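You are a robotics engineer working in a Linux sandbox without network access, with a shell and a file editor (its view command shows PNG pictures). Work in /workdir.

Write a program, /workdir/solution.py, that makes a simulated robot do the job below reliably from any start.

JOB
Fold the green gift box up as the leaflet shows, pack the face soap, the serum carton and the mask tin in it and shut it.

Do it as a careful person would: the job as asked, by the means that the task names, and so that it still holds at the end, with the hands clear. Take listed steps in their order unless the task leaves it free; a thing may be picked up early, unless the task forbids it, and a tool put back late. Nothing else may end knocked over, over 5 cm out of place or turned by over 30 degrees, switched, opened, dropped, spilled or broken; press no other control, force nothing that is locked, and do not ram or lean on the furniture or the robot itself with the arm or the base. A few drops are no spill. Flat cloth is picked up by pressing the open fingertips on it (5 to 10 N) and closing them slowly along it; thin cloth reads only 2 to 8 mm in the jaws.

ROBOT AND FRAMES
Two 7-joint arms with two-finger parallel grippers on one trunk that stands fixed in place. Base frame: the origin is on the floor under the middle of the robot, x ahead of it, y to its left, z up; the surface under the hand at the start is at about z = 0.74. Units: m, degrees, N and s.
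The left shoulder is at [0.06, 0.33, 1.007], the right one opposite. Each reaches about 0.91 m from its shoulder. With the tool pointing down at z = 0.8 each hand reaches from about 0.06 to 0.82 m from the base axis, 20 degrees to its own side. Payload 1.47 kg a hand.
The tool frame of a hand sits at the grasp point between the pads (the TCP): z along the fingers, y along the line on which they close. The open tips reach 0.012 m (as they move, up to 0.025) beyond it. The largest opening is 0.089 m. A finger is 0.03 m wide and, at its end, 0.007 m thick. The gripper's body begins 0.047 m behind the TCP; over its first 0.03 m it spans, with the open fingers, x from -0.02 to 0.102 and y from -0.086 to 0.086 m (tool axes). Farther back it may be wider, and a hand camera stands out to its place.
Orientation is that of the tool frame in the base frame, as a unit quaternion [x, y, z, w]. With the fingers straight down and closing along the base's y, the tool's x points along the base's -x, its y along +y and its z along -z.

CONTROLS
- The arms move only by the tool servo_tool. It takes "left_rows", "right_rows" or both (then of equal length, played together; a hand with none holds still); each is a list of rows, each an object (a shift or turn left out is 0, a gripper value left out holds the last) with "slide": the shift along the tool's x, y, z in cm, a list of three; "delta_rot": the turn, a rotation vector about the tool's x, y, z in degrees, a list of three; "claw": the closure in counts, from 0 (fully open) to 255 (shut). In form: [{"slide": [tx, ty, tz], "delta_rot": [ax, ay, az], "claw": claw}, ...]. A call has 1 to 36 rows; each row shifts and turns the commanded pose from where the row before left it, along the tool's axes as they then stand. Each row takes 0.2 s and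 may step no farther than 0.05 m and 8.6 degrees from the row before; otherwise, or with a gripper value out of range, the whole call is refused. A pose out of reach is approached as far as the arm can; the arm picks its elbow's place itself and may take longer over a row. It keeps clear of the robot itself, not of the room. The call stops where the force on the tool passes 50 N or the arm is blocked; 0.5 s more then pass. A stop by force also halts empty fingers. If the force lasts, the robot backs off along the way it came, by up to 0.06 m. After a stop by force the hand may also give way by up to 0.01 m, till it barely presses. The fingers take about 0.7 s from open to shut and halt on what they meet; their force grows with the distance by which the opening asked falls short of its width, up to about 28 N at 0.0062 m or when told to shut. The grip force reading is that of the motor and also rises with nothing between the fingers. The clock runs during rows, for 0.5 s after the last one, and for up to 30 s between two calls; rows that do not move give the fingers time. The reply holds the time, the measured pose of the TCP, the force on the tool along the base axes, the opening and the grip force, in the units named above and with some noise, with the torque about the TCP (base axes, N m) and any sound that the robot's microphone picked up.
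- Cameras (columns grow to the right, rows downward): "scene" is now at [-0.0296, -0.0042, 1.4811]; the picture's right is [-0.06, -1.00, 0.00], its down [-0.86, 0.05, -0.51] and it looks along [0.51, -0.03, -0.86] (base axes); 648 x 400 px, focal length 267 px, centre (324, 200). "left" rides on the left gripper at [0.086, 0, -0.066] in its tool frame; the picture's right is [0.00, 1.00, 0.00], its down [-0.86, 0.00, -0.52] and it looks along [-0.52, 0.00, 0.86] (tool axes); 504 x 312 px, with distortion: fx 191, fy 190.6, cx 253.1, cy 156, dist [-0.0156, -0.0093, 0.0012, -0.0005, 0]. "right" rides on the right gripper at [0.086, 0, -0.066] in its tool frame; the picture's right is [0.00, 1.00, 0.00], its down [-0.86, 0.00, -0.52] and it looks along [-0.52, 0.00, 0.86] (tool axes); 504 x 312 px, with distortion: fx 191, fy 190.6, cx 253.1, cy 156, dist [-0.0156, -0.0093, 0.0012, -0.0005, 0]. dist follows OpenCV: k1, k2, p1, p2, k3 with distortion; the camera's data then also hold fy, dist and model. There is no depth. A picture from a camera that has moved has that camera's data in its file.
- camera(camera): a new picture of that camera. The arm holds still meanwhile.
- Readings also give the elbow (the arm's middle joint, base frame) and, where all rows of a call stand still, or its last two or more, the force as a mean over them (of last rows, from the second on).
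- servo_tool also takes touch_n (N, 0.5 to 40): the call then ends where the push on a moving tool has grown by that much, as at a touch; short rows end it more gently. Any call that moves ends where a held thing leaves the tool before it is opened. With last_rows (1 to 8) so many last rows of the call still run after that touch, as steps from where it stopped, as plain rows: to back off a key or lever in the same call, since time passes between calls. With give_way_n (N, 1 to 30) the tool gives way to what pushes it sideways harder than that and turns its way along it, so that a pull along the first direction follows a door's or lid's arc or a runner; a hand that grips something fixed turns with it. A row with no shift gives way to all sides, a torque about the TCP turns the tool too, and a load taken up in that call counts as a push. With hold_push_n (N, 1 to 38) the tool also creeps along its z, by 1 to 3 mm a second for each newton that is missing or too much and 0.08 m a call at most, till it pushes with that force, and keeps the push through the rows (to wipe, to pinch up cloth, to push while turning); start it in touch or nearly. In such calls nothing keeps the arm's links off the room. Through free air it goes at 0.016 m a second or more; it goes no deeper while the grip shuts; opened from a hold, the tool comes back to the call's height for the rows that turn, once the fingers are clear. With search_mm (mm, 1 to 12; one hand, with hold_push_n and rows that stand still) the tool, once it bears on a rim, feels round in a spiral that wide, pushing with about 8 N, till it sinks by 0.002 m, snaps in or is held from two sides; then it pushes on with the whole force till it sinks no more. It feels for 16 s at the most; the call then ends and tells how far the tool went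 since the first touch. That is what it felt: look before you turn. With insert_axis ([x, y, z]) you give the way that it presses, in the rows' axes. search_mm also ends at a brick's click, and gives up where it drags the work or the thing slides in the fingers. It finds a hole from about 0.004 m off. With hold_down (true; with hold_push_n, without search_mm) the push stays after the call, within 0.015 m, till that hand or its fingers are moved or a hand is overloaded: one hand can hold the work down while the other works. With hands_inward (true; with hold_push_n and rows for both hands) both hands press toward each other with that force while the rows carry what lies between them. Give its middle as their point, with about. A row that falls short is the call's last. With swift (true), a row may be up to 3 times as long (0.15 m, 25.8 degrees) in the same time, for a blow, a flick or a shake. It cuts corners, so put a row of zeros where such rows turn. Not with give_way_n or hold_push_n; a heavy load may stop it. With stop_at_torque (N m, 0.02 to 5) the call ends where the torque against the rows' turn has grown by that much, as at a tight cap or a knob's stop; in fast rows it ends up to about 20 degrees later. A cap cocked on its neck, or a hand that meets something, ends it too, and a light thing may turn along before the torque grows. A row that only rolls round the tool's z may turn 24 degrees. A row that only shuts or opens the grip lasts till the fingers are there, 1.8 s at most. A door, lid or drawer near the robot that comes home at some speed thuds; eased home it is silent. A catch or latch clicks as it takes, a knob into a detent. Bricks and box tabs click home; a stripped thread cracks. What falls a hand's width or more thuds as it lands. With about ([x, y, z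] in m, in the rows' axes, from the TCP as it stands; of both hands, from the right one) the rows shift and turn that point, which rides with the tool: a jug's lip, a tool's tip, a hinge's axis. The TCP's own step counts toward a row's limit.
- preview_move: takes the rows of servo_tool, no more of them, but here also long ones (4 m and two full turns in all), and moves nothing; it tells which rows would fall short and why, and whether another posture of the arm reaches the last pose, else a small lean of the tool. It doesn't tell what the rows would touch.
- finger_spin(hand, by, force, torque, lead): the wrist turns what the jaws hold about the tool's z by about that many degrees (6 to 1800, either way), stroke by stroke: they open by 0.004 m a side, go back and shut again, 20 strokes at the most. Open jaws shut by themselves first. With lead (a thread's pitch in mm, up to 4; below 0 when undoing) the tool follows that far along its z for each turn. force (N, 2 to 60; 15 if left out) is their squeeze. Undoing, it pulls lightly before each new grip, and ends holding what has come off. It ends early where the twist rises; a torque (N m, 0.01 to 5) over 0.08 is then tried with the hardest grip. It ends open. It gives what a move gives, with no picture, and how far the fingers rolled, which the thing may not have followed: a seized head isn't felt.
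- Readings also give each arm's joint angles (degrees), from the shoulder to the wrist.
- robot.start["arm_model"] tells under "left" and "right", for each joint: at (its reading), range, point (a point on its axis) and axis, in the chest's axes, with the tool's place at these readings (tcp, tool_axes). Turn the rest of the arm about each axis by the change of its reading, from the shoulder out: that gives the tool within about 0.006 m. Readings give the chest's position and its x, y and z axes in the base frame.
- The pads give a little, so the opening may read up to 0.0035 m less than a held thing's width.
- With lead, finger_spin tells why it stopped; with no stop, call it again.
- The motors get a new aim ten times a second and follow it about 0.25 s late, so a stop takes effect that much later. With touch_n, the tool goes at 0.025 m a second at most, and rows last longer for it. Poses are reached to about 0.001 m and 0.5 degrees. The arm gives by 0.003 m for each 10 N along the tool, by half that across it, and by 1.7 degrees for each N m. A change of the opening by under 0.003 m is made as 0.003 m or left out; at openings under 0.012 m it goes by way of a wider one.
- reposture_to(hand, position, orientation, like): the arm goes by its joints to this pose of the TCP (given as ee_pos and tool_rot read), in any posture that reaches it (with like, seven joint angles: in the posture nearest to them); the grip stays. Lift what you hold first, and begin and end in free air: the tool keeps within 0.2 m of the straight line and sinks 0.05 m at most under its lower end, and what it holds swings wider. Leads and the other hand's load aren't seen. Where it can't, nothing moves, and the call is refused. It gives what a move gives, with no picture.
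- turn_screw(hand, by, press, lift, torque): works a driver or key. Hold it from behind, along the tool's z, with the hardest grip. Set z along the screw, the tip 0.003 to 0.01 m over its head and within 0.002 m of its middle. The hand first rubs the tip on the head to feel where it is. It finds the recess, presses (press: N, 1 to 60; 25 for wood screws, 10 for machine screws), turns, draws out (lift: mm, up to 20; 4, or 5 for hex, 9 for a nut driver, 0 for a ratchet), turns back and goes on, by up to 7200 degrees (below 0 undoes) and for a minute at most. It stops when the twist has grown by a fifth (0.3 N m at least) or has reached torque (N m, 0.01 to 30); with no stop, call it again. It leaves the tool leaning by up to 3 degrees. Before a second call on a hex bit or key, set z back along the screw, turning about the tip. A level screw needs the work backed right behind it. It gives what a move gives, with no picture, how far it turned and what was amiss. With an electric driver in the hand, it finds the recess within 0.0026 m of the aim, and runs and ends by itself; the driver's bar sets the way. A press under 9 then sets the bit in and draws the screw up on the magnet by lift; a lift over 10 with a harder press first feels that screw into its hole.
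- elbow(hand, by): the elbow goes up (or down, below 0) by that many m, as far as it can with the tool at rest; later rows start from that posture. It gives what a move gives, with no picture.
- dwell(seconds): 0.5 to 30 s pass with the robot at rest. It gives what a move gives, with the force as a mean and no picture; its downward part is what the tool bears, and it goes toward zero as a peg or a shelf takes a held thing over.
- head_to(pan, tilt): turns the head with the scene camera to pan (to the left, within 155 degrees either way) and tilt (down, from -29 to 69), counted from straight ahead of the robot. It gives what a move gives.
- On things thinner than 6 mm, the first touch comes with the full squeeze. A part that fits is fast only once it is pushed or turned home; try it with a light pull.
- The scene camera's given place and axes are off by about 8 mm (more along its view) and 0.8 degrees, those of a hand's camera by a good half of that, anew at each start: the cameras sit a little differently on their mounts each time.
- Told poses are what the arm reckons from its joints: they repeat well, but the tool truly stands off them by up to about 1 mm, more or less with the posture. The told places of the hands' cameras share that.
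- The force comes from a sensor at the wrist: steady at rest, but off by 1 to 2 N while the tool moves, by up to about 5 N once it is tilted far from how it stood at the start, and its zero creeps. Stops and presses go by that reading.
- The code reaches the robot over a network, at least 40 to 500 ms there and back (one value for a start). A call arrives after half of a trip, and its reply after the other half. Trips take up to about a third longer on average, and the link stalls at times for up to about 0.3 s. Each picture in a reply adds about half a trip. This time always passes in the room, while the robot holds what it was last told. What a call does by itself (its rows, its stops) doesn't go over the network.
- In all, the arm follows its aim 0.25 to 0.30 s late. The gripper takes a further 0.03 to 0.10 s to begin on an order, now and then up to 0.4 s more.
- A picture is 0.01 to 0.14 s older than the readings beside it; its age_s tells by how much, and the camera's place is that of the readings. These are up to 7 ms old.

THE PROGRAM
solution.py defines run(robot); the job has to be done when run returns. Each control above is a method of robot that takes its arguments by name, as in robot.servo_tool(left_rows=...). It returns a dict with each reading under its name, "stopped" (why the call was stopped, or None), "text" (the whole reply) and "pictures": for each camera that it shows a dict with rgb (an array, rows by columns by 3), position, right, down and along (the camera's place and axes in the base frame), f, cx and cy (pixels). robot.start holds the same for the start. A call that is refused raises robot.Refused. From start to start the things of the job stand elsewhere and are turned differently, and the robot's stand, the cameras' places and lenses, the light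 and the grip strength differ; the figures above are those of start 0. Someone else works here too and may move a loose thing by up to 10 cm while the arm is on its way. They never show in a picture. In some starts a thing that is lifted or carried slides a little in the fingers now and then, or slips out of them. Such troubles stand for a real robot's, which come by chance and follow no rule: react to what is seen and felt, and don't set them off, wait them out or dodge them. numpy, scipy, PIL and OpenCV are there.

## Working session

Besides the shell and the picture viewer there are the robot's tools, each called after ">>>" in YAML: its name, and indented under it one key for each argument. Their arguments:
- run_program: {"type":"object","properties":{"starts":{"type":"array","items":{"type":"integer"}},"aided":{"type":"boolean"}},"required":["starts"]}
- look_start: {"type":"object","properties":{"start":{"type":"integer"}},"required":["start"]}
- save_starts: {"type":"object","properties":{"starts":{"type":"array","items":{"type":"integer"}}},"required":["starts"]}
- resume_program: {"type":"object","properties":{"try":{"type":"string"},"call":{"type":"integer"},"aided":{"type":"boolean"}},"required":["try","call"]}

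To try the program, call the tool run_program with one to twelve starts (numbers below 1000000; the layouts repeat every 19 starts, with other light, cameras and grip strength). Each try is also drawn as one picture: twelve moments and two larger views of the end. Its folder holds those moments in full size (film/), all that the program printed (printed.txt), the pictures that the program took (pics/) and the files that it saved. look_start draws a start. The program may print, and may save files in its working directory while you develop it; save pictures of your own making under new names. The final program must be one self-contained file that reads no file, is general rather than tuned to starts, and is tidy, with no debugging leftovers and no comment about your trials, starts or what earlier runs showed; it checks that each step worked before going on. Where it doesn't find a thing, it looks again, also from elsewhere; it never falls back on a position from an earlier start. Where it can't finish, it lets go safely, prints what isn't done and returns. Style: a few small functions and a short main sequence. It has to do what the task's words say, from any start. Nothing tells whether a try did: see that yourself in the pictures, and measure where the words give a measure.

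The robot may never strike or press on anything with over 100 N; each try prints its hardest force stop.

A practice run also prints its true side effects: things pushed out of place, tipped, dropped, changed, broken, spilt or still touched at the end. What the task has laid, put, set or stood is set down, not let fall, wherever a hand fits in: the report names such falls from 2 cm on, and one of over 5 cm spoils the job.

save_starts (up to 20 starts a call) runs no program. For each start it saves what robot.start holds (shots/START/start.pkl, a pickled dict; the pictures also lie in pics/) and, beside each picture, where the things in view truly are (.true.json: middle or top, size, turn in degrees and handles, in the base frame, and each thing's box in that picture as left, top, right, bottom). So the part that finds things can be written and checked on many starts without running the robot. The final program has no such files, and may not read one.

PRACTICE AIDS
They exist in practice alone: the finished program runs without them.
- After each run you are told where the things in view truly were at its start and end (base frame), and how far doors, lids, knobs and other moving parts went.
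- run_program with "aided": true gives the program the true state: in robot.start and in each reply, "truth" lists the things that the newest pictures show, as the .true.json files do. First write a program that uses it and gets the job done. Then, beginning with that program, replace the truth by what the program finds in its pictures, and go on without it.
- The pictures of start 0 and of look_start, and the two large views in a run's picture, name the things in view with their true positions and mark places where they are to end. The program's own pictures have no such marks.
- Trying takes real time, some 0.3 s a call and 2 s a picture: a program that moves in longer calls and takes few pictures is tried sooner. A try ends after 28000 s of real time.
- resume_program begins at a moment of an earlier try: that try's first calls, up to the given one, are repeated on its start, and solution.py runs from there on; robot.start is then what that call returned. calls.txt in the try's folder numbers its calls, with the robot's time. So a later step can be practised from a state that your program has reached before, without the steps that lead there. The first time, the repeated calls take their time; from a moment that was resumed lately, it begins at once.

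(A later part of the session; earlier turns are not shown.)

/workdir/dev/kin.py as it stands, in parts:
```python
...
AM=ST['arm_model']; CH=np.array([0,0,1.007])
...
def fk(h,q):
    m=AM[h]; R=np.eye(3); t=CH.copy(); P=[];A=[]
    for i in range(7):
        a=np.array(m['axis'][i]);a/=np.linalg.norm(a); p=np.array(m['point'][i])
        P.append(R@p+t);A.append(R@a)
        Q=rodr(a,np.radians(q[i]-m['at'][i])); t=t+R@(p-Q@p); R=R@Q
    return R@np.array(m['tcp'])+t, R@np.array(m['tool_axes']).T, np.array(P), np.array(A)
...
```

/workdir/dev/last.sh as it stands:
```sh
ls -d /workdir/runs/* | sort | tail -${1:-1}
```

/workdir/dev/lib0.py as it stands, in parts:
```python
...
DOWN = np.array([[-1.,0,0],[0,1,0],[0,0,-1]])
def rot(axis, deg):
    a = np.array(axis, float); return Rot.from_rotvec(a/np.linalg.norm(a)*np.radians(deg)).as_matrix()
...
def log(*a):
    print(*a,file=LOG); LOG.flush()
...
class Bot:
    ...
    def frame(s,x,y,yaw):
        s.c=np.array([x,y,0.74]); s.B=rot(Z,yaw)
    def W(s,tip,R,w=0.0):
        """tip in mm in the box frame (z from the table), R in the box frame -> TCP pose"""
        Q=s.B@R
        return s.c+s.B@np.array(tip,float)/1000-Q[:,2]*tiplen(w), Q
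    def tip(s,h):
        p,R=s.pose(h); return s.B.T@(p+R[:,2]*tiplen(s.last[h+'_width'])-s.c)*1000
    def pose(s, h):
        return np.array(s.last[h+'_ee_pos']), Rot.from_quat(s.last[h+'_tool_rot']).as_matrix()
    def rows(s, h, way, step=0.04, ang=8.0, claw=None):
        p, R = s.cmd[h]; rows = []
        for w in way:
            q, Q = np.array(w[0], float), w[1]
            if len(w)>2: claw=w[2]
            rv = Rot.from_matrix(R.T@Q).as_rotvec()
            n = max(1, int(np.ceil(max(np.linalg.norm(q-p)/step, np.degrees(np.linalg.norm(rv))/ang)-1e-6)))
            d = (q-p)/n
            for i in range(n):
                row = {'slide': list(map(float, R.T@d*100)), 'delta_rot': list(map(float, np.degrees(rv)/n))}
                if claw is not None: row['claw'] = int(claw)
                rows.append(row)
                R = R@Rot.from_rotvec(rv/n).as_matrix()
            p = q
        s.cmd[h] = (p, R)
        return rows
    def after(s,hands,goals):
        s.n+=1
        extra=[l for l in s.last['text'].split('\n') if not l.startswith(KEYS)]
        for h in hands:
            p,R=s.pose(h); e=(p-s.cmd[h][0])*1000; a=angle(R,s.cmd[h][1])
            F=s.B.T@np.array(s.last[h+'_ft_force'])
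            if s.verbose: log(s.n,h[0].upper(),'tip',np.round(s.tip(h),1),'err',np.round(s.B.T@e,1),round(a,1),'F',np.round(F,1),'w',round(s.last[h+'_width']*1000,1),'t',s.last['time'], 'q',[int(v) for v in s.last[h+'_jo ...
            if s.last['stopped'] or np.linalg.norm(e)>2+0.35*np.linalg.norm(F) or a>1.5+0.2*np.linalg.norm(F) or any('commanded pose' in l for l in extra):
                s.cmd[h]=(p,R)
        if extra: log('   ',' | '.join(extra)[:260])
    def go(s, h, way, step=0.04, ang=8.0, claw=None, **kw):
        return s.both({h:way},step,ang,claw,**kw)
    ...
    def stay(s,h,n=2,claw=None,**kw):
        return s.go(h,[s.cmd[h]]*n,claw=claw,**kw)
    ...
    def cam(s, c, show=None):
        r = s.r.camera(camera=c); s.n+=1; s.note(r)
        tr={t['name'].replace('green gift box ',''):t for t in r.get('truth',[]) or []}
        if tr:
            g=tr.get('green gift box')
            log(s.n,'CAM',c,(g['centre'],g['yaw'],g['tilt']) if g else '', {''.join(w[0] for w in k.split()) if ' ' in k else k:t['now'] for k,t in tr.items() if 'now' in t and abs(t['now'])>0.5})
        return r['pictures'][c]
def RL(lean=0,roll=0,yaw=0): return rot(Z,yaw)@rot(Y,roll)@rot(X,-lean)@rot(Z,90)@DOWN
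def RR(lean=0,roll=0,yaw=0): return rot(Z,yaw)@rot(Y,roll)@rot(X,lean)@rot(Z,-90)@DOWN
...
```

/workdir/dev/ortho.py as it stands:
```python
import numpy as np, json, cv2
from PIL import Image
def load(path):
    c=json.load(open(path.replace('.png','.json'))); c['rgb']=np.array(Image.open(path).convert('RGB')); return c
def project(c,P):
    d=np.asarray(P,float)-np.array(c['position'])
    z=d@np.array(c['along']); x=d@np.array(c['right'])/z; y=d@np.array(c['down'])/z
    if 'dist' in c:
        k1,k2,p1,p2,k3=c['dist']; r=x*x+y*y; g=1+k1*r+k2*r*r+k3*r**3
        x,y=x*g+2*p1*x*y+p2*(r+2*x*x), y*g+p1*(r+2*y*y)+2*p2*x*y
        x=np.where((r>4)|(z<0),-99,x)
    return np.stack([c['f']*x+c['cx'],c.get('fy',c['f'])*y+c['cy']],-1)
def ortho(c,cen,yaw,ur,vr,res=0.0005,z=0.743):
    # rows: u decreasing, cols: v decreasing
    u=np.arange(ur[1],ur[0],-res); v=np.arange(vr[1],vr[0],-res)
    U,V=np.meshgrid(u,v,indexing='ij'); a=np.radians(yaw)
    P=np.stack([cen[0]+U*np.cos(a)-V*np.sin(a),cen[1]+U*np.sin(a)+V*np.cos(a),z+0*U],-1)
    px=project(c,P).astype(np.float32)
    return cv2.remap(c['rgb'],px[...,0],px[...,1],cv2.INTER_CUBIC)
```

>>> resume_program:
  try: "007_start0"
  call: 52
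  aided: true

```text
start 0: the program ran to its end; ended at 176 s after 41 calls; force stops 0; side effects: giftbox is still touched; picture: runs/010_start0/film.png
truly, at the start (base frame, m): green gift box middle [0.404, 0.169, 0.741], turned 0.0 degrees; face soap middle [0.313, -0.203, 0.754], turned -78.0 degrees; green gift box inside top [0.404, 0.171, 0.743], turned 0.0 degrees; serum carton middle [0.398, -0.194, 0.755], turned -89.0 degrees; mask tin middle [0.482, -0.184, 0.754], turned -84.0 degrees; gift box leaflet middle [0.73, 0.128, 0.873], turned -95.0 degrees; green gift box right side middle [0.526, 0.168, 0.741], turned to 0.0 degrees (shut 90.0, open 0.0); green gift box right back ear middle [0.527, 0.28, 0.741], turned to 0.0 degrees (shut 90.0, open 0.0); green gift box right front ear middle [0.525, 0.056, 0.741], turned to -0.0 degrees (shut 90.0, open 0.0); green gift box back wall middle [0.405, 0.281, 0.741], turned to -0.0 degrees (shut 90.0, open 0.0); white goods tray middle [0.398, -0.194, 0.745], turned -84.0 degrees; green gift box right lid wing middle [0.518, 0.391, 0.741], turned to 0.0 degrees (shut 90.0, open 0.0); green gift box front wall middle [0.403, 0.057, 0.741], turned to -0.0 degrees (shut 90.0, open 0.0); green gift box lid middle [0.406, 0.388, 0.741], turned to 0.0 degrees (shut 90.0, open 0.0); green gift box wall top middle [0.403, 0.028, 0.741], turned to -0.0 degrees (shut 90.0, open 0.0); towel middle [0.622, -0.438, 0.761], its own corners [[0.533, -0.406, 0.743], [0.656, -0.481, 0.743], [0.767, -0.458, 0.743], [0.54, -0.37, 0.743]], 26% lying open
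truly, at the end (base frame, m): green gift box middle [0.419, 0.165, 0.741], turned 1.0 degrees; face soap middle [0.313, -0.203, 0.754], turned -78.0 degrees; green gift box inside top [0.419, 0.167, 0.743], turned 1.0 degrees; serum carton middle [0.398, -0.194, 0.755], turned -89.0 degrees; mask tin middle [0.482, -0.184, 0.754], turned -84.0 degrees; green gift box back wall middle [0.418, 0.277, 0.742], turned to 0.2 degrees (shut 90.0, open 0.0); green gift box right side middle [0.541, 0.167, 0.742], turned to 0.1 degrees (shut 90.0, open 0.0); green gift box front wall middle [0.421, 0.053, 0.742], turned to 0.8 degrees (shut 90.0, open 0.0); green gift box left side middle [0.298, 0.163, 0.747], turned to 12.9 degrees (shut 90.0, open 0.0); green gift box left back ear middle [0.296, 0.275, 0.747], turned to 0.2 degrees (shut 90.0, open 0.0); green gift box wall top middle [0.421, 0.024, 0.742], turned to -0.0 degrees (shut 90.0, open 0.0); green gift box right front ear middle [0.543, 0.054, 0.742], turned to -0.0 degrees (shut 90.0, open 0.0); green gift box left front ear middle [0.299, 0.051, 0.747], turned to 0.0 degrees (shut 90.0, open 0.0); gift box leaflet middle [0.73, 0.128, 0.873], turned -95.0 degrees; white goods tray middle [0.398, -0.194, 0.745], turned -84.0 degrees
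truly, parts that move: green gift box right side turns from 90 (shut) to 0 (open) degrees: 0 at the start, 0 to 0.1 on the way, 0.1 at the end; green gift box right back ear turns from 90 (shut) to 0 (open) degrees: 0 at the start, 0 to 0 on the way, 0 at the end; green gift box right front ear turns from 90 (shut) to 0 (open) degrees: -0 at the start, -0 to -0 on the way, -0 at the end; green gift box back wall turns from 90 (shut) to 0 (open) degrees: -0 at the start, -0 to 0.2 on the way, 0.2 at the end; green gift box right lid wing turns from 90 (shut) to 0 (open) degrees: 0 at the start, 0 to 0 on the way, 0 at the end; green gift box front wall turns from 90 (shut) to 0 (open) degrees: -0 at the start, -0 to 0.8 on the way, 0.8 at the end; green gift box lid turns from 90 (shut) to 0 (open) degrees: 0 at the start, -0.2 to 0 on the way, -0.2 at the end; green gift box wall top turns from 90 (shut) to 0 (open) degrees: -0 at the start, -0 to -0 on the way, -0 at the end
```

```bash
cd /workdir; D=$(dev/last.sh); grep -v "stopped in row" $D/log.txt | cut -c1-200 
```

```text
hold [-5.5, 10.1, 30.9]
3 CAM scene ([0.405, 0.168, 0.741], 0.0, 0) {}
narrow+4 z -0.41 [-147.   -20.3   -0.2] [-10.6, -2.5, 5.1]
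  a [-137.9  -21.7   12.4] [-10.7, -1.7, -2.2]
9 CAM scene ([0.412, 0.166, 0.741], 0.0, 0) {'ls': 13.9}
11 CAM scene ([0.412, 0.166, 0.741], 0.0, 0) {}
12 CAM scene ([0.412, 0.166, 0.741], 0.0, 0) {}
inner z -0.28 [-145.9  -20.2    0.2] [-10.7, -2.1, 2.8]
  a [-140.9  -20.9   14.1] [-15.0, -3.3, -0.7]
18 CAM scene ([0.415, 0.166, 0.741], 0.0, 0) {'ls': 16.3}
20 CAM scene ([0.416, 0.166, 0.741], 0.0, 0) {'ls': 0.7}
21 CAM scene ([0.415, 0.166, 0.741], 0.0, 0) {'ls': 0.7}
outer+10 z -0.9 [-147.8  -19.6   -0.3] [-11.4, -3.0, 6.2]
  a [-142.7  -20.4   12.7] [-17.3, -0.6, 0.5]
27 CAM scene ([0.417, 0.165, 0.741], 0.0, 0) {'ls': 15.8, 'fw': 0.6}
29 CAM scene ([0.418, 0.165, 0.741], 0.0, 0) {'ls': 1.5, 'fw': 0.6}
30 CAM scene ([0.418, 0.165, 0.741], 0.0, 0) {'ls': 1.5, 'fw': 0.6}
narrow+10 z -0.86 [-147.5  -19.5   -0.3] [-10.6, -2.3, 5.5]
  a [-136.8  -20.1   27.8] [-17.2, -2.8, 6.3]
36 CAM scene ([0.419, 0.165, 0.741], 1.0, 0) {'ls': 34.7, 'fw': 0.8}
38 CAM scene ([0.419, 0.165, 0.741], 1.0, 0) {'ls': 12.9, 'fw': 0.8}
40 CAM scene ([0.419, 0.165, 0.741], 1.0, 0) {'fw': 0.8, 'ls': 12.9}
```

```bash
cd /workdir/dev; tail -4 ../runs/010_start0/calls.txt; cat > e9.py <<'EOF'
def run(robot):
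    b = Bot(robot); b.frame(0.419,0.165,0.7); W=b.W; b.verbose=0
    V=-30; R=DOWN; off=(-15.5,0,0)
    def F(u,z): return W(np.array([u,V,z])-R@np.array(off),R,0)
    def at(): return b.tip('right')+b.B.T@b.pose('right')[1]@np.array(off)
    def rep(n):
        b.stay('right',2); log(n,np.round(at(),1),b.last['right_ft_force']); b.cam('scene')
    def edge(a,c=0): t=np.radians(a); return F(-96.5-51*np.cos(t)+c,51*np.sin(t)-8)
    b.go('right',[F(-160,4),edge(13,5)],step=0.005)
    b.go('right',[edge(a,5) for a in range(15,56,5)]); rep('55')
    b.go('right',[F(-160,25)],step=0.005); rep('rel')
    b.go('right',[F(-160,10),edge(30,4)]+[edge(a,4) for a in range(35,61,5)],step=0.005); rep('60')
    b.go('right',[F(-110,38)],step=0.003); rep('-110')
    b.go('right',[F(-98,38)],step=0.003); rep('-98')
    b.go('right',[F(-160,30)],step=0.005); rep('rel')
    robot.dwell(seconds=20); rep('wait')
    b.go('right',[F(-130,30),F(-110,38)],step=0.003); rep('-110')
    b.go('right',[F(-98,38)],step=0.003); rep('-98')
    b.go('right',[F(-85,38)],step=0.003); rep('-85')
    b.go('right',[F(-140,38)],step=0.005); rep('rel')
    b.go('right',[F(-85,38),F(-72,30)],step=0.003); rep('-72')
    b.go('right',[F(-85,38),F(-140,38)],step=0.005); rep('rel')
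    b.go('right',[F(-85,38),F(-72,30),F(-68,18)],step=0.003); rep('-68')
    b.go('right',[F(-72,30),F(-85,38),F(-140,38)],step=0.005); rep('rel')
    robot.dwell(seconds=30); rep('wait')
    robot.head_to(pan=150,tilt=0)
    b.go('right', [W((-150,-30,150),DOWN),W((-150,-300,250),RR(-40))]); b.cam('scene')
EOF
cat lib0.py e9.py > ../solution.py
```

```text
90 168.7 s camera
91 171.7 s head_to
92 175.2 s servo_tool
93 175.4 s camera
```

>>> resume_program:
  try: "010_start0"
  call: 90
  aided: true

```text
start 0: the program ran to its end; ended at 299 s after 52 calls; force stops 0; side effects: giftbox is still touched; picture: runs/011_start0/film.png
truly, at the start (base frame, m): green gift box middle [0.404, 0.169, 0.741], turned 0.0 degrees; face soap middle [0.313, -0.203, 0.754], turned -78.0 degrees; green gift box inside top [0.404, 0.171, 0.743], turned 0.0 degrees; serum carton middle [0.398, -0.194, 0.755], turned -89.0 degrees; mask tin middle [0.482, -0.184, 0.754], turned -84.0 degrees; gift box leaflet middle [0.73, 0.128, 0.873], turned -95.0 degrees; green gift box right side middle [0.526, 0.168, 0.741], turned to 0.0 degrees (shut 90.0, open 0.0); green gift box right back ear middle [0.527, 0.28, 0.741], turned to 0.0 degrees (shut 90.0, open 0.0); green gift box right front ear middle [0.525, 0.056, 0.741], turned to -0.0 degrees (shut 90.0, open 0.0); green gift box back wall middle [0.405, 0.281, 0.741], turned to -0.0 degrees (shut 90.0, open 0.0); white goods tray middle [0.398, -0.194, 0.745], turned -84.0 degrees; green gift box right lid wing middle [0.518, 0.391, 0.741], turned to 0.0 degrees (shut 90.0, open 0.0); green gift box front wall middle [0.403, 0.057, 0.741], turned to -0.0 degrees (shut 90.0, open 0.0); green gift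 box lid middle [0.406, 0.388, 0.741], turned to 0.0 degrees (shut 90.0, open 0.0); green gift box wall top middle [0.403, 0.028, 0.741], turned to -0.0 degrees (shut 90.0, open 0.0); towel middle [0.622, -0.438, 0.761], its own corners [[0.533, -0.406, 0.743], [0.656, -0.481, 0.743], [0.767, -0.458, 0.743], [0.54, -0.37, 0.743]], 26% lying open
truly, at the end (base frame, m): green gift box middle [0.418, 0.164, 0.741], turned 1.0 degrees; face soap middle [0.313, -0.203, 0.754], turned -78.0 degrees; green gift box inside top [0.418, 0.166, 0.743], turned 1.0 degrees; serum carton middle [0.398, -0.194, 0.755], turned -89.0 degrees; mask tin middle [0.482, -0.184, 0.754], turned -84.0 degrees; green gift box back wall middle [0.417, 0.277, 0.742], turned to 0.2 degrees (shut 90.0, open 0.0); green gift box right side middle [0.541, 0.166, 0.742], turned to 0.2 degrees (shut 90.0, open 0.0); green gift box left side middle [0.318, 0.163, 0.767], turned to 80.5 degrees (shut 90.0, open 0.0); green gift box front wall middle [0.42, 0.052, 0.742], turned to 0.3 degrees (shut 90.0, open 0.0); green gift box left back ear middle [0.313, 0.275, 0.766], turned to -6.0 degrees (shut 90.0, open 0.0); green gift box wall top middle [0.42, 0.023, 0.742], turned to -0.0 degrees (shut 90.0, open 0.0); green gift box right front ear middle [0.542, 0.053, 0.742], turned to -0.0 degrees (shut 90.0, open 0.0); green gift box left front ear middle [0.316, 0.051, 0.766], turned to -6.0 degrees (shut 90.0, open 0.0); gift box leaflet middle [0.73, 0.128, 0.873], turned -95.0 degrees; white goods tray middle [0.398, -0.194, 0.745], turned -84.0 degrees
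truly, parts that move: green gift box right side turns from 90 (shut) to 0 (open) degrees: 0 at the start, 0 to 0.2 on the way, 0.2 at the end; green gift box right back ear turns from 90 (shut) to 0 (open) degrees: 0 at the start, 0 to 0 on the way, 0 at the end; green gift box right front ear turns from 90 (shut) to 0 (open) degrees: -0 at the start, -0 to -0 on the way, -0 at the end; green gift box back wall turns from 90 (shut) to 0 (open) degrees: -0 at the start, -0 to 0.2 on the way, 0.2 at the end; green gift box right lid wing turns from 90 (shut) to 0 (open) degrees: 0 at the start, 0 to 0 on the way, 0 at the end; green gift box front wall turns from 90 (shut) to 0 (open) degrees: -0 at the start, -0 to 0.8 on the way, 0.3 at the end; green gift box lid turns from 90 (shut) to 0 (open) degrees: 0 at the start, -0.2 to 0 on the way, -0.2 at the end; green gift box wall top turns from 90 (shut) to 0 (open) degrees: -0 at the start, -0 to -0 on the way, -0 at the end
```

```bash
cd /workdir; D=$(dev/last.sh); grep -v "stopped in row" $D/log.txt | cut -c1-200 
```

```text
55 [-120.   -29.2   35.3] [-5.7, 0.7, 2.2]
4 CAM scene ([0.419, 0.165, 0.741], 1.0, 0) {'ls': 62.6, 'fw': 0.8}
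rel [-155.9  -30.7   25.3] [-0.2, 0.2, 0.0]
7 CAM scene ([0.419, 0.165, 0.741], 1.0, 0) {'ls': 31.1, 'fw': 0.8}
60 [-119.9  -29.2   36.2] [-4.1, 0.2, -0.3]
10 CAM scene ([0.419, 0.165, 0.741], 1.0, 0) {'ls': 62.9, 'fw': 0.8}
-110 [-112.1  -28.9   38.8] [-4.7, -0.1, 2.0]
13 CAM scene ([0.419, 0.165, 0.741], 1.0, 0) {'ls': 72.9, 'fw': 0.8}
-98 [-99.7 -28.5  38.8] [-3.5, -0.1, 1.3]
16 CAM scene ([0.419, 0.165, 0.741], 1.0, 0) {'ls': 87.3, 'fw': 0.8}
rel [-160.2  -29.2   30.8] [-0.1, 0.4, 0.0]
19 CAM scene ([0.419, 0.165, 0.741], 1.0, 0) {'ls': 45.9, 'fw': 0.8}
wait [-160.2  -29.2   30.8] [0.1, 0.2, -0.1]
21 CAM scene ([0.419, 0.165, 0.741], 1.0, 0) {'ls': 45.9, 'fw': 0.7}
-110 [-110.2  -29.4   38.3] [-2.0, 0.9, -0.4]
24 CAM scene ([0.419, 0.165, 0.741], 1.0, 0) {'ls': 75.5, 'fw': 0.7}
-98 [-98.9 -29.1  39.1] [-3.0, -0.2, 1.1]
27 CAM scene ([0.419, 0.165, 0.741], 1.0, 0) {'ls': 88.2, 'fw': 0.7}
-85 [-87.1 -29.3  38.1] [-4.1, 0.8, -0.6]
30 CAM scene ([0.419, 0.165, 0.741], 1.0, 0) {'ls': 105.6, 'fw': 0.7}
rel [-139.7  -29.3   38.6] [0.0, 0.3, -0.2]
33 CAM scene ([0.419, 0.165, 0.741], 1.0, 0) {'ls': 57.1, 'fw': 0.7}
-72 [-72.9 -29.5  31. ] [-4.2, -0.4, 0.6]
36 CAM scene ([0.419, 0.165, 0.741], 1.0, 0) {'ls': 130.0}
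rel [-139.   -29.2   38.6] [0.1, 0.3, -0.3]
39 CAM scene ([0.419, 0.165, 0.741], 1.0, 0) {'ls': 70.5}
-68 [-66.3 -29.3  24.8] [-4.4, -4.3, 10.1]
42 CAM scene ([0.419, 0.165, 0.741], 1.0, 0) {'ls': 143.5, 'lfe': -19.6, 'lbe': -19.6}
rel [-139.9  -30.2   31.8] [0.1, 0.4, -0.3]
45 CAM scene ([0.419, 0.164, 0.741], 1.0, 0) {'ls': 80.6, 'lfe': -6.0, 'lbe': -6.0}
wait [-139.9  -30.3   31.8] [0.2, 0.5, -0.3]
47 CAM scene ([0.418, 0.164, 0.741], 1.0, 0) {'ls': 80.5, 'lfe': -6.0, 'lbe': -6.0}
49 CAM scene ([0.418, 0.164, 0.741], 1.0, 0) {'ls': 80.5, 'lbe': -6.0, 'lfe': -6.0}
```

```bash
cd /workdir
cd dev; cat > st.py <<'EOF'
def give(R,F):
    return R@(np.array([0.68,0.68,0.3])*(R.T@np.array(F,float)))
def rebox(b,cam='scene'):
    b.T.pop('green gift box',None)
    b.cam(cam)
    T=b.T
    if 'green gift box' in T:
        g=T['green gift box']
        ax=[np.array(T[n]['axis'])*s for n,s in (('back wall',1),('front wall',-1),('lid',1)) if n in T]
        yaw=np.degrees(np.arctan2(*np.mean(ax,0)[1::-1])) if ax else g['yaw']
        b.frame(*g['centre'][:2],(yaw+g['yaw'])/2)
def hold(b,h,u,v,R,claw=128,force=30,via=()):
    W=b.W; w=0.0887*(1-claw/255)
    low=3+15.5*abs(R[2,0])+(w*500+5)*abs(R[2,1])
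    b.go(h,list(via)+[W((u,v,90),R,w),W((u,v,low+5),R,w)],claw=claw)
    b.go(h,[W(np.array((u,v,low))+give(R,(0,0,-force)),R,w)]*2,step=0.005)
    b.held=(h,u,v,low,R,w)
def unhold(b,z=100):
    h,u,v,low,R,w=b.held
    t=b.tip(h)
    b.go(h,[b.W((t[0],t[1],low+4),R,w),b.W((t[0],t[1],z),R,w)],step=0.02)
def lift(b,h,edge,out,L,R,path,push=12,via=()):
    """edge: (u,v) of the flap's free edge, out: unit (u,v) pointing away from the hinge"""
    W=b.W; out=np.array([*out,0.]); H=np.array([*edge,0.])-out*L
    lead=-R[:,0]*np.sign(R[:,0]@out)*15.5
    def F(s,z): return W(H+out*s+Z*z-lead,R)
    def at():
        p=b.tip(h)+b.B.T@b.pose(h)[1]@R.T@lead-H; return np.round([p@out,p[2]],1)
    b.go(h,list(via)+[F(L+8,80),F(L+8,6)],claw=255)
    b.go(h,[F(L+8,-5)],step=0.0015,touch_n=2)
    z=at()[1]-0.4
    c=push*0.7
    b.go(h,[F(L+8,z),F(L-c,z)],step=0.004)
    log('  engaged',at())
    way=[F(L*np.cos(np.radians(a))-c*k,z+L*np.sin(np.radians(a))) for a,k in path]
    b.go(h,way)
    log('  lifted',at())
    return F,at
def side(b,s):
    R=rot(Y,-10*s)@DOWN
    F,at=lift(b,'right',(147.5*s,-35),(s,0),51,R,[(4,1),(8,1.05),(13,1.1),(18,1.05),(24,0.9),(30,0.7),(36,0.5)])
    b.cam('scene')
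    b.go('right',[F(20,35),F(0,37),F(-15,34),F(-27,27)],step=0.008); log(at())
    b.cam('scene')
    b.go('right',[F(-10,45),F(20,70),F(20,110)],step=0.02)
    rebox(b)
def ear(b,h,su,sv,top=150):
    W=b.W; a=np.radians(74)
    up=np.array([su*np.cos(a),0,np.sin(a)]); inn=np.array([-su*np.sin(a),0,np.cos(a)]); d0=np.array([0,sv,0.])
    H=np.array([su*96.5,sv*83.2,1.5])+up*27
    R=DOWN
    def P(t,r=42,gap=0):
        t=np.radians(t); d=d0*np.cos(t)+inn*np.sin(t); n=d0*np.sin(t)-inn*np.cos(t)
        p=H+d*r+n*1.5; m=n[:2]/np.linalg.norm(n[:2])
        p[:2]+=m*(gap+15.5*abs(m[0])+7*abs(m[1])); p[2]=26
        return W(p,R)
    p0=P(0,gap=16)
    b.go(h,[(p0[0]+Z*0.08,R),p0],claw=255)
    b.go(h,[P(t) for t in range(0,top+1,15)],step=0.015)
    b.cam('scene')
    p=P(95); b.go(h,[P(t) for t in range(top,90,-15)]+[(p[0]+Z*0.07,R)],step=0.025)
    rebox(b)
EOF
cat > e10.py <<'EOF'
def run(robot):
    b = Bot(robot); rebox(b); W=b.W
    hold(b,'left',10,25,RL(30),via=[W((10,20,200),DOWN),W((10,20,150),RL(30))])
    b.go('right',[W((-100,-200,150),DOWN)],claw=255)
    side(b,-1)
    side(b,1)
    ear(b,'right',1,-1)
    ear(b,'right',-1,-1)
EOF
cat lib0.py st.py e10.py > ../solution.py
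cat > show.sh <<'EOF'
D=$(/workdir/dev/last.sh); grep -v "stopped in row" $D/log.txt | sed 's/ q $//; s/ t [0-9.]*//; s/  */ /g; s/\[ /[/g; s/ \]/]/g' | cut -c1-${1:-200}; tail -5 $D/printed.txt | cut -c1-300
EOF
chmod +x show.sh
```

```text
(no output)
```

>>> run_program:
  starts: [0]
  aided: true

```text
start 0: the program ran to its end; ended at 59 s after 32 calls; force stops 2, the hardest at 69 N; side effects: none; picture: runs/012_start0/film.png
truly, at the start (base frame, m): green gift box middle [0.404, 0.169, 0.741], turned 0.0 degrees; face soap middle [0.313, -0.203, 0.754], turned -78.0 degrees; green gift box inside top [0.404, 0.171, 0.743], turned 0.0 degrees; serum carton middle [0.398, -0.194, 0.755], turned -89.0 degrees; mask tin middle [0.482, -0.184, 0.754], turned -84.0 degrees; gift box leaflet middle [0.73, 0.128, 0.873], turned -95.0 degrees; green gift box right side middle [0.526, 0.168, 0.741], turned to 0.0 degrees (shut 90.0, open 0.0); green gift box right back ear middle [0.527, 0.28, 0.741], turned to 0.0 degrees (shut 90.0, open 0.0); green gift box right front ear middle [0.525, 0.056, 0.741], turned to -0.0 degrees (shut 90.0, open 0.0); green gift box back wall middle [0.405, 0.281, 0.741], turned to -0.0 degrees (shut 90.0, open 0.0); white goods tray middle [0.398, -0.194, 0.745], turned -84.0 degrees; green gift box right lid wing middle [0.518, 0.391, 0.741], turned to 0.0 degrees (shut 90.0, open 0.0); green gift box front wall middle [0.403, 0.057, 0.741], turned to -0.0 degrees (shut 90.0, open 0.0); green gift box lid middle [0.406, 0.388, 0.741], turned to 0.0 degrees (shut 90.0, open 0.0); green gift box wall top middle [0.403, 0.028, 0.741], turned to -0.0 degrees (shut 90.0, open 0.0); towel middle [0.622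, -0.438, 0.761], its own corners [[0.533, -0.406, 0.743], [0.656, -0.481, 0.743], [0.767, -0.458, 0.743], [0.54, -0.37, 0.743]], 26% lying open
truly, at the end (base frame, m): green gift box middle [0.422, 0.187, 0.741], turned 1.0 degrees; face soap middle [0.313, -0.203, 0.754], turned -78.0 degrees; green gift box inside top [0.422, 0.188, 0.743], turned 1.0 degrees; serum carton middle [0.398, -0.194, 0.755], turned -89.0 degrees; mask tin middle [0.482, -0.184, 0.754], turned -84.0 degrees; green gift box back wall middle [0.419, 0.299, 0.742], turned to 0.0 degrees (shut 90.0, open 0.0); green gift box right side middle [0.544, 0.19, 0.742], turned to 0.1 degrees (shut 90.0, open 0.0); green gift box right back ear middle [0.541, 0.302, 0.742], turned to 0.1 degrees (shut 90.0, open 0.0); green gift box left front ear middle [0.303, 0.071, 0.742], turned to 0.2 degrees (shut 90.0, open 0.0); green gift box front wall middle [0.425, 0.074, 0.742], turned to 0.1 degrees (shut 90.0, open 0.0); green gift box wall top middle [0.425, 0.046, 0.742], turned to 0.0 degrees (shut 90.0, open 0.0); green gift box inner wall middle [0.426, 0.017, 0.742], turned to 0.0 degrees (shut 90.0, open 0.0); green gift box left side middle [0.3, 0.183, 0.742], turned to 1.0 degrees (shut 90.0, open 0.0); green gift box right front ear middle [0.547, 0.077, 0.742], turned to -0.0 degrees (shut 90.0, open 0.0); green gift box lid middle [0.416, 0.406, 0.742], turned to -0.0 degrees (shut 90.0, open 0.0); green gift box left back ear middle [0.297, 0.295, 0.742], turned to 0.1 degrees (shut 90.0, open 0.0)
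truly, parts that move: green gift box right side turns from 90 (shut) to 0 (open) degrees: 0 at the start, 0 to 0.1 on the way, 0.1 at the end; green gift box right back ear turns from 90 (shut) to 0 (open) degrees: 0 at the start, 0 to 0.1 on the way, 0.1 at the end; green gift box right front ear turns from 90 (shut) to 0 (open) degrees: -0 at the start, -0 to -0 on the way, -0 at the end; green gift box back wall turns from 90 (shut) to 0 (open) degrees: -0 at the start, -0 to 0.1 on the way, 0 at the end; green gift box right lid wing turns from 90 (shut) to 0 (open) degrees: 0 at the start, 0 to 0 on the way, 0 at the end; green gift box front wall turns from 90 (shut) to 0 (open) degrees: -0 at the start, -0 to 0.1 on the way, 0.1 at the end; green gift box lid turns from 90 (shut) to 0 (open) degrees: 0 at the start, -0.1 to 0 on the way, -0 at the end; green gift box wall top turns from 90 (shut) to 0 (open) degrees: -0 at the start, -0 to -0 on the way, 0 at the end
```

```bash
cd /workdir; dev/show.sh
```

```text
1 CAM scene ([0.404, 0.169, 0.741], 0.0, 0) {}
2 L tip [9.8 24.4 15.8] err [-0.2 -0.6 -0.] 0.3 F [0.2 -0.1 -0.2] w 44.4
3 L tip [10.5 27. 9.7] err [0.6 -3. 10.4] 0.4 F [-6.5 -3.3 33.4] w 46.1
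4 R tip [-99.5 -200.5 150.3] err [0.4 -0.5 0.3] 0.2 F [0.2 0. -0.2] w 0.0
5 R tip [-170.3 -35.4 9.3] err [0.5 -0.3 0.6] 0.2 F [0.1 0.1 0.] w 0.0
6 R tip [-169.9 -35.3 2.5] err [0.9 -0.2 4.8] 0.2 F [0. -0.1 0.6] w 0.0
7 R tip [-155.4 -34.9 2.5] err [-0.9 0. 0.4] 0.3 F [-2.8 -0.8 1.7] w 0.0
 engaged [43.6 -0.3]
8 R tip [-149.4 -34.7 32.2] err [-0.6 0.2 0.1] 0.3 F [0.3 0. 0.1] w 0.0
 lifted [37.7 29.5]
9 CAM scene ([0.411, 0.169, 0.741], 1.0, 0) {'ls': 1.3}
10 R tip [-85.9 -34.5 28.9] err [-1.1 0.4 -0.8] 0.2 F [0.4 0.1 0.1] w 0.0
[-25.8 26.2]
11 CAM scene ([0.411, 0.169, 0.741], 1.0, 0) {'ls': 1.3}
12 R tip [-133.6 -35.2 112.5] err [-1.8 -0.3 -0.2] 0.3 F [-0. 0.1 -0.1] w 0.0
13 CAM scene ([0.411, 0.169, 0.741], 1.0, 0) {'ls': 1.3}
14 R tip [31.4 -18. 95.7] err [-136.7 16.4 87.3] 7.4 F [-0.8 -0.3 -1.8] w 0.0
15 R tip [31.2 -18.3 97.7] err [-43.5 4.9 33.4] 2.5 F [-0.9 0. 0.3] w 0.0
16 R tip [85.7 -5.3 97.9] err [-81. 28.8 -1.2] 6.8 F [-1.7 1.8 -1.3] w 0.0
 engaged [-26. 95.6]
17 R tip [152.3 -39.3 130.2] err [3.6 -4.2 1.] 0.9 F [-0.2 0.5 -0.2] w 0.0
 lifted [40.6 127.5]
18 CAM scene ([0.422, 0.187, 0.741], 1.0, 0) {'ls': 1.0}
19 R tip [85.2 -35.2 29.9] err [0.4 -0.3 0.2] 0.2 F [0. 0.6 -0.4] w 0.0
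[-26.5 27.2]
20 CAM scene ([0.422, 0.187, 0.741], 1.0, 0) {'ls': 1.0}
21 R tip [131.7 -34.9 112.8] err [-0.1 0. 0.1] 0.2 F [-0.2 0.4 -0.6] w 0.0
22 CAM scene ([0.422, 0.187, 0.741], 1.0, 0) {'ls': 1.0}
23 R tip [137.8 -124.9 27.5] err [0.9 0.2 1.5] 0.3 F [0.2 0.5 0.5] w 0.0
24 R tip [68.5 -56.5 25.9] err [0.5 -0.3 -0.1] 0.2 F [0.1 0.1 0.] w 0.0
25 CAM scene ([0.422, 0.187, 0.741], 1.0, 0) {'ls': 1.0}
26 R tip [63.2 -90. 95.9] err [0.4 -0.7 -0.1] 0.2 F [-0.4 0.6 -0.4] w 0.0
27 CAM scene ([0.422, 0.187, 0.741], 1.0, 0) {'ls': 1.0}
28 R tip [-135.9 -126.4 26.1] err [0.9 -1.2 0.1] 0.2 F [0. 0.2 0.] w 0.0
29 R tip [-67.5 -56.5 26.] err [0.6 -0.2 0.] 0.2 F [0. 0.3 -0.1] w 0.0
30 CAM scene ([0.422, 0.187, 0.741], 1.0, 0) {'ls': 1.0}
31 R tip [-62.6 -90.3 96.1] err [0.2 -1. 0.1] 0.2 F [-0.1 0.2 0.] w 0.0
32 CAM scene ([0.422, 0.187, 0.741], 1.0, 0) {'ls': 1.0}
```

```bash
cd /workdir/dev; cat > model.py <<'EOF'
import numpy as np, itertools
from kin import fk, ik, AM
def tiplen(w): return np.interp(w,[0,0.0071,0.0196,0.0444,0.067,0.0887],[0.0245,0.025,0.0254,0.0236,0.0193,0.0123])
def boxpts(x,y,z): return np.array(list(itertools.product(x,y,z)),float)
def hand_parts(w):
    """convex parts (point sets, mm, tool frame)"""
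    t=tiplen(w)*1000; h=w*500; P={}
    for s in (-1,1):
        P['fing%d'%s]=np.vstack([boxpts((-15.5,15.5),(s*h,s*(h+6)),(t,t-42)),boxpts((-7,7),(s*h,s*(h+14)),(t-40,t-50))])
        ky=np.interp(w,[0,0.0444,0.0887],[56,72,86]); kz=np.interp(w,[0,0.0444,0.0887],[-45,-58,-78])
        P['link%d'%s]=np.vstack([boxpts((-17,17),(s*h,s*(h+24)),(t-48,t-62)),boxpts((-8,8),(s*ky,),(kz+6,kz-8)),boxpts((-17,17),(s*15,),(-65,))])
    P['body']=np.vstack([boxpts((-26,26),(-52,52),(-58,)),boxpts((-38,38),(-42,42),(-150,))])
    P['cam']=boxpts((68,104),(-16,16),(-50,-90))
    P['stalk']=np.vstack([boxpts((35,),(-6,6),(-115,-130)),boxpts((80,),(-6,6),(-70,-85))])
    P['back']=boxpts((-30,-55),(-16,16),(-95,-138))
    a=np.linspace(0,6.283,10,endpoint=False)
    P['neck']=np.array([(45*np.cos(i),45*np.sin(i),z) for i in a for z in(-150,-275)])
    return P
def arm_caps(h,q):
    p,R,P,A=fk(h,q)
    top=P[6]-R[:,2]*0.097
    mid=P[3]+(P[4]-P[3])*0.3
    return {'wrist':(P[5],top,0.048),'fore':(P[3],P[5],0.052),'elbow':(P[3]-A[3]*0.04,P[3]+A[3]*0.04,0.06),'upper':(P[1],P[2],0.065),'col':(P[0]-[0,0,0.27],P[0],0.07)}
def dist(A,B):
    """distance of two convex point sets (Gilbert)"""
    d=A.mean(0)-B.mean(0); lo=0
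    for _ in range(60):
        s=A[np.argmin(A@d)]-B[np.argmax(B@d)]; n=np.linalg.norm(d)
        if n<1e-5: return 0.
        lo=max(lo,s@d/n)
        if n-lo<5e-4: break
        e=s-d; t=np.clip(-d@e/(e@e+1e-18),0,1); d=d+t*e
    return lo
def hand_world(p,R,w): return {k:v@R.T/1000+p for k,v in hand_parts(w).items()}
if __name__=='__main__':
    from ortho import *; from scipy.spatial.transform import Rotation as Rot
    import glob
    fs=sorted(glob.glob('/workdir/runs/004_start0/pics/*left.png'))[1:]
    qs=[([124,-20,-78,117,-21,69,-125],0,0),([106,-7,-65,117,-7,65,-46],0,-90),([106,-7,-65,117,-7,65,-46],.0449,-90),([106,-7,-65,117,-7,65,-46],.0887,-90),([96,-5,-56,118,-4,65,42],0,-180),([96,-5,-56,118,-4,65,42],0,-180)]
    out=[]
    for f,(q,w,yaw) in zip(fs,qs):
        c=load(f); im=cv2.resize(c['rgb'],None,fx=2,fy=2,interpolation=cv2.INTER_CUBIC)
        R=Rot.from_euler('z',yaw,degrees=True).as_matrix()@np.diag([-1,1,-1.])
        for k,v in hand_world(np.array([.42,-.05,.98]),R,w).items():
            px=project(c,v); px=px[px[:,0]>-1000]
            if len(px)>2: cv2.polylines(im,[cv2.convexHull((px*2+.5).astype(np.int32))],True,(255,0,0),1)
        for k,(a,b,r) in arm_caps('right',q).items():
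            g=np.random.randn(300,3); g*=r/np.linalg.norm(g,axis=1)[:,None]
            px=project(c,np.vstack([a+g,b+g])); px=px[np.abs(px[:,0])<1500]
            if len(px)>2: cv2.polylines(im,[cv2.convexHull((px*2+.5).astype(np.int32))],True,(0,0,255),1)
        out.append(np.rot90(im,-1)[:620,:480])
    Image.fromarray(np.hstack([out[i] for i in (0,1,3,5)])).save('/workdir/tmp/a.png')
EOF
python3 model.py
```

```text
(no output)
```

View /workdir/tmp/a.png

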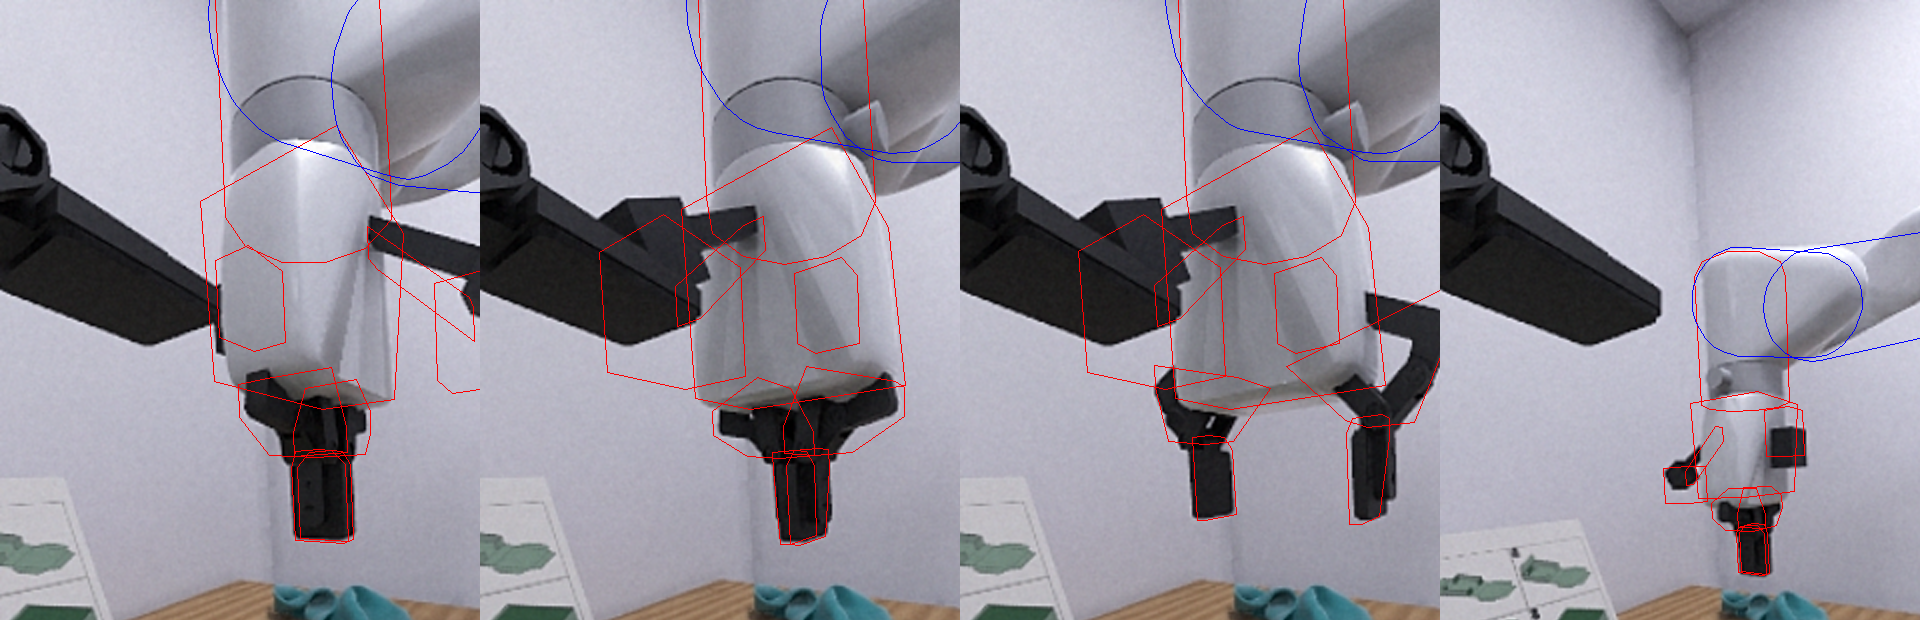

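```bash
cd /workdir/dev; sed -i "s/P\['cam'\]=boxpts((68,104),(-16,16),(-50,-90))/P['cam']=boxpts((68,104),(-16,16),(-55,-95))/; s/P\['back'\]=boxpts((-30,-55),(-16,16),(-95,-138))/P['back']=boxpts((-30,-62),(-17,17),(-88,-135))/" model.py
cat > dry.py <<'EOF'
"""kinematic dry run: python3 dry.py prog.py starts..."""
import sys, json, pickle, os, numpy as np
sys.path.insert(0,'/workdir/dev')
from model import *
from scipy.spatial.transform import Rotation as Rot
BP=np.load('/workdir/dev/boxposes.npy')
S=np.array([(0,0,1),(0,0,-1)]+[(np.cos(a)*c,np.sin(a)*c,z) for z,c in((-.7,.714),(0,1),(.7,.714)) for a in np.linspace(0,6.283,8,endpoint=False)])
def Rz(a): return Rot.from_euler('z',a,degrees=True).as_matrix()
class Fake:
    Refused=RuntimeError
    def __init__(s,i):
        st=pickle.load(open(f'/workdir/shots/{i}/start.pkl','rb')); s.i=i
        s.p={h:np.array(st[h+'_ee_pos']) for h in AM}; s.R={h:Rot.from_quat(st[h+'_tool_rot']).as_matrix() for h in AM}
        s.q={h:np.array(st[h+'_joint angles']) for h in AM}; s.w={h:.0887 for h in AM}
        s.T={}
        for c in ('scene','left','right'):
            for t in json.load(open(f'/workdir/shots/{i}/pics/000_{c}.true.json'))['things']: s.T[t['name']]=t
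        s.obs={}
        lf=LEAF.get(i)
        if lf is not None:
            s.obs['leaflet']=np.array([(x,y,z) for x in(-.21,.21) for y,z in((-.096,0),(.096,0),(.06,.265))])@Rz(lf[2]).T+[lf[0],lf[1],.74]
        t=s.T.get('white goods tray',{'centre':s.T['serum carton']['centre'],'yaw':s.T['mask tin']['yaw']})
        s.obs['tray']=boxpts((-.08,.08),(-.14,.14),(0,.026))@Rz(t['yaw']).T+[*t['centre'][:2],.74]
        s.obs['pole']=boxpts((-.13,-.07),(-.03,.03),(.7,1.5))
        s.n=0; s.bad={}; s.start=s.reply(); s.start['pictures']=st['pictures']; s.tag=''
    def reply(s,stopped=None):
        r={'time':0,'stopped':stopped,'text':'','truth':list(s.T.values()),'pictures':{c:None for c in('scene','left','right')}}
        for h in AM:
            r.update({h+'_ee_pos':s.p[h].copy(),h+'_tool_rot':Rot.from_matrix(s.R[h]).as_quat(),h+'_ft_force':[0,0,0],h+'_width':s.w[h],h+'_joint angles':s.q[h]})
        return r
    def flag(s,k,v):
        k=(s.n,k); s.bad[k]=min(s.bad.get(k,1e9),v)
    def check(s,moved):
        H={h:hand_world(s.p[h],s.R[h],s.w[h]) for h in AM}
        for h in AM:
            for k,(a,b,r) in arm_caps(h,s.q[h]).items(): H[h][k]=np.vstack([a+S*r,b+S*r])
        def near(A,B,m):
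            if np.any(A.min(0)>B.max(0)+m) or np.any(B.min(0)>A.max(0)+m): return 1
            return dist(A,B)
        for ka,A in H['left'].items():
            for kb,B in H['right'].items():
                d=near(A,B,.015)
                if d<.015: s.flag(f'L{ka.strip("-1")}-R{kb.strip("-1")}',d*1000)
        for h in moved:
            for ka,A in H[h].items():
                if ka=='col': continue
                if not ka.startswith('fing') and A[:,2].min()<.748: s.flag(h[0]+ka+'-table',(A[:,2].min()-.74)*1000)
                for kb,B in s.obs.items():
                    if kb=='tray' and ka.startswith('fing') and s.w[h]>.02: continue
                    d=near(A,B,.02)
                    if d<.02: s.flag(f'{h[0]}{ka.strip("-1")}-{kb}',d*1000)
                if ka in('neck','wrist','cam','body'):
                    for kb in('col','upper'):
                        d=near(A,H[h][kb],.01)
                        if d<.01: s.flag(f'{h[0]}{ka}-own{kb}',d*1000)
    def servo_tool(s,left_rows=None,right_rows=None,touch_n=None,**kw):
        s.n+=1; rows={h:r for h,r in(('left',left_rows),('right',right_rows)) if r}
        for i in range(max(map(len,rows.values()))):
            for h,rr in rows.items():
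                r=rr[i]; sl=np.array(r.get('slide',[0,0,0]))/100
                assert np.linalg.norm(sl)<=.05 and np.linalg.norm(r.get('delta_rot',[0]))<=8.6
                s.p[h]=s.p[h]+s.R[h]@sl; s.R[h]=s.R[h]@Rot.from_rotvec(r.get('delta_rot',[0,0,0]),degrees=True).as_matrix()
                if 'claw' in r: s.w[h]=.0887*(1-r['claw']/255)
                s.q[h],e=ik(h,s.p[h],s.R[h],s.q[h])
                if e>1e-3: s.flag(h[0]+'-reach',-e*1000)
                if touch_n:
                    z=min(v[:,2].min() for v in hand_world(s.p[h],s.R[h],s.w[h]).values())
                    if z<.74: s.p[h][2]+=.74-z; return s.reply('touch')
            s.check(rows)
        return s.reply()
    def camera(s,camera): s.n+=1; return s.reply()
    def dwell(s,seconds): s.n+=1; return s.reply()
    def head_to(s,**k): s.n+=1; return s.reply()
LEAF={int(k):v for k,v in json.load(open('/workdir/dev/leaf.json')).items()}
if __name__=='__main__':
    os.chdir('/workdir/tmp'); src=open(sys.argv[1]).read()
    for i in map(int,sys.argv[2:]):
        g={'DRY':True}; exec(src,g); f=Fake(i); g['run'](f)
        by={}
        for (n,k),v in f.bad.items(): by.setdefault(k,[]).append((n,v))
        print(i,'; '.join(f"{k} {min(v for n,v in l):.0f} @{','.join(str(n) for n,v in l)}" for k,l in by.items()))
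EOF
cat > leaf.py <<'EOF'
import json,numpy as np,sys
from ortho import *
# leaflet pose: truth where listed; otherwise from its foot line in the scene picture (ortho view saved for reading off)
L={}
ims=[]
for i in range(19):
    for c in ('scene','left','right'):
        for t in json.load(open(f'../shots/{i}/pics/000_{c}.true.json'))['things']:
            if t['name']=='gift box leaflet': L[i]=[*t['centre'][:2],t['yaw']]
    BP=np.load('boxposes.npy')[i]
    im=ortho(load(f'../shots/{i}/pics/000_scene.png'),BP[:2],np.degrees(BP[2]),(-.3,.4),(-.4,.42),0.0025,0.741).copy()
    for u in (-.2,.2,.25,.3): cv2.line(im,(0,int((.4-u)/.0025)),(400,int((.4-u)/.0025)),(255,0,0),1)
    cv2.putText(im,str(i),(5,20),0,.7,(255,255,0),2); ims.append(im)
ims.append(ims[0]*0)
Image.fromarray(np.vstack([np.hstack(ims[k*5:k*5+5]) for k in range(4)])).save('../tmp/a.png')
json.dump(L,open('leaf.json','w')); print(L)
EOF
python3 leaf.py
```

```text
{0: [0.73, 0.128, -95.0], 8: [0.708, 0.211, -89.0], 11: [0.737, 0.222, -92.0], 12: [0.759, 0.241, -81.0], 17: [0.715, 0.269, -103.0]}
```

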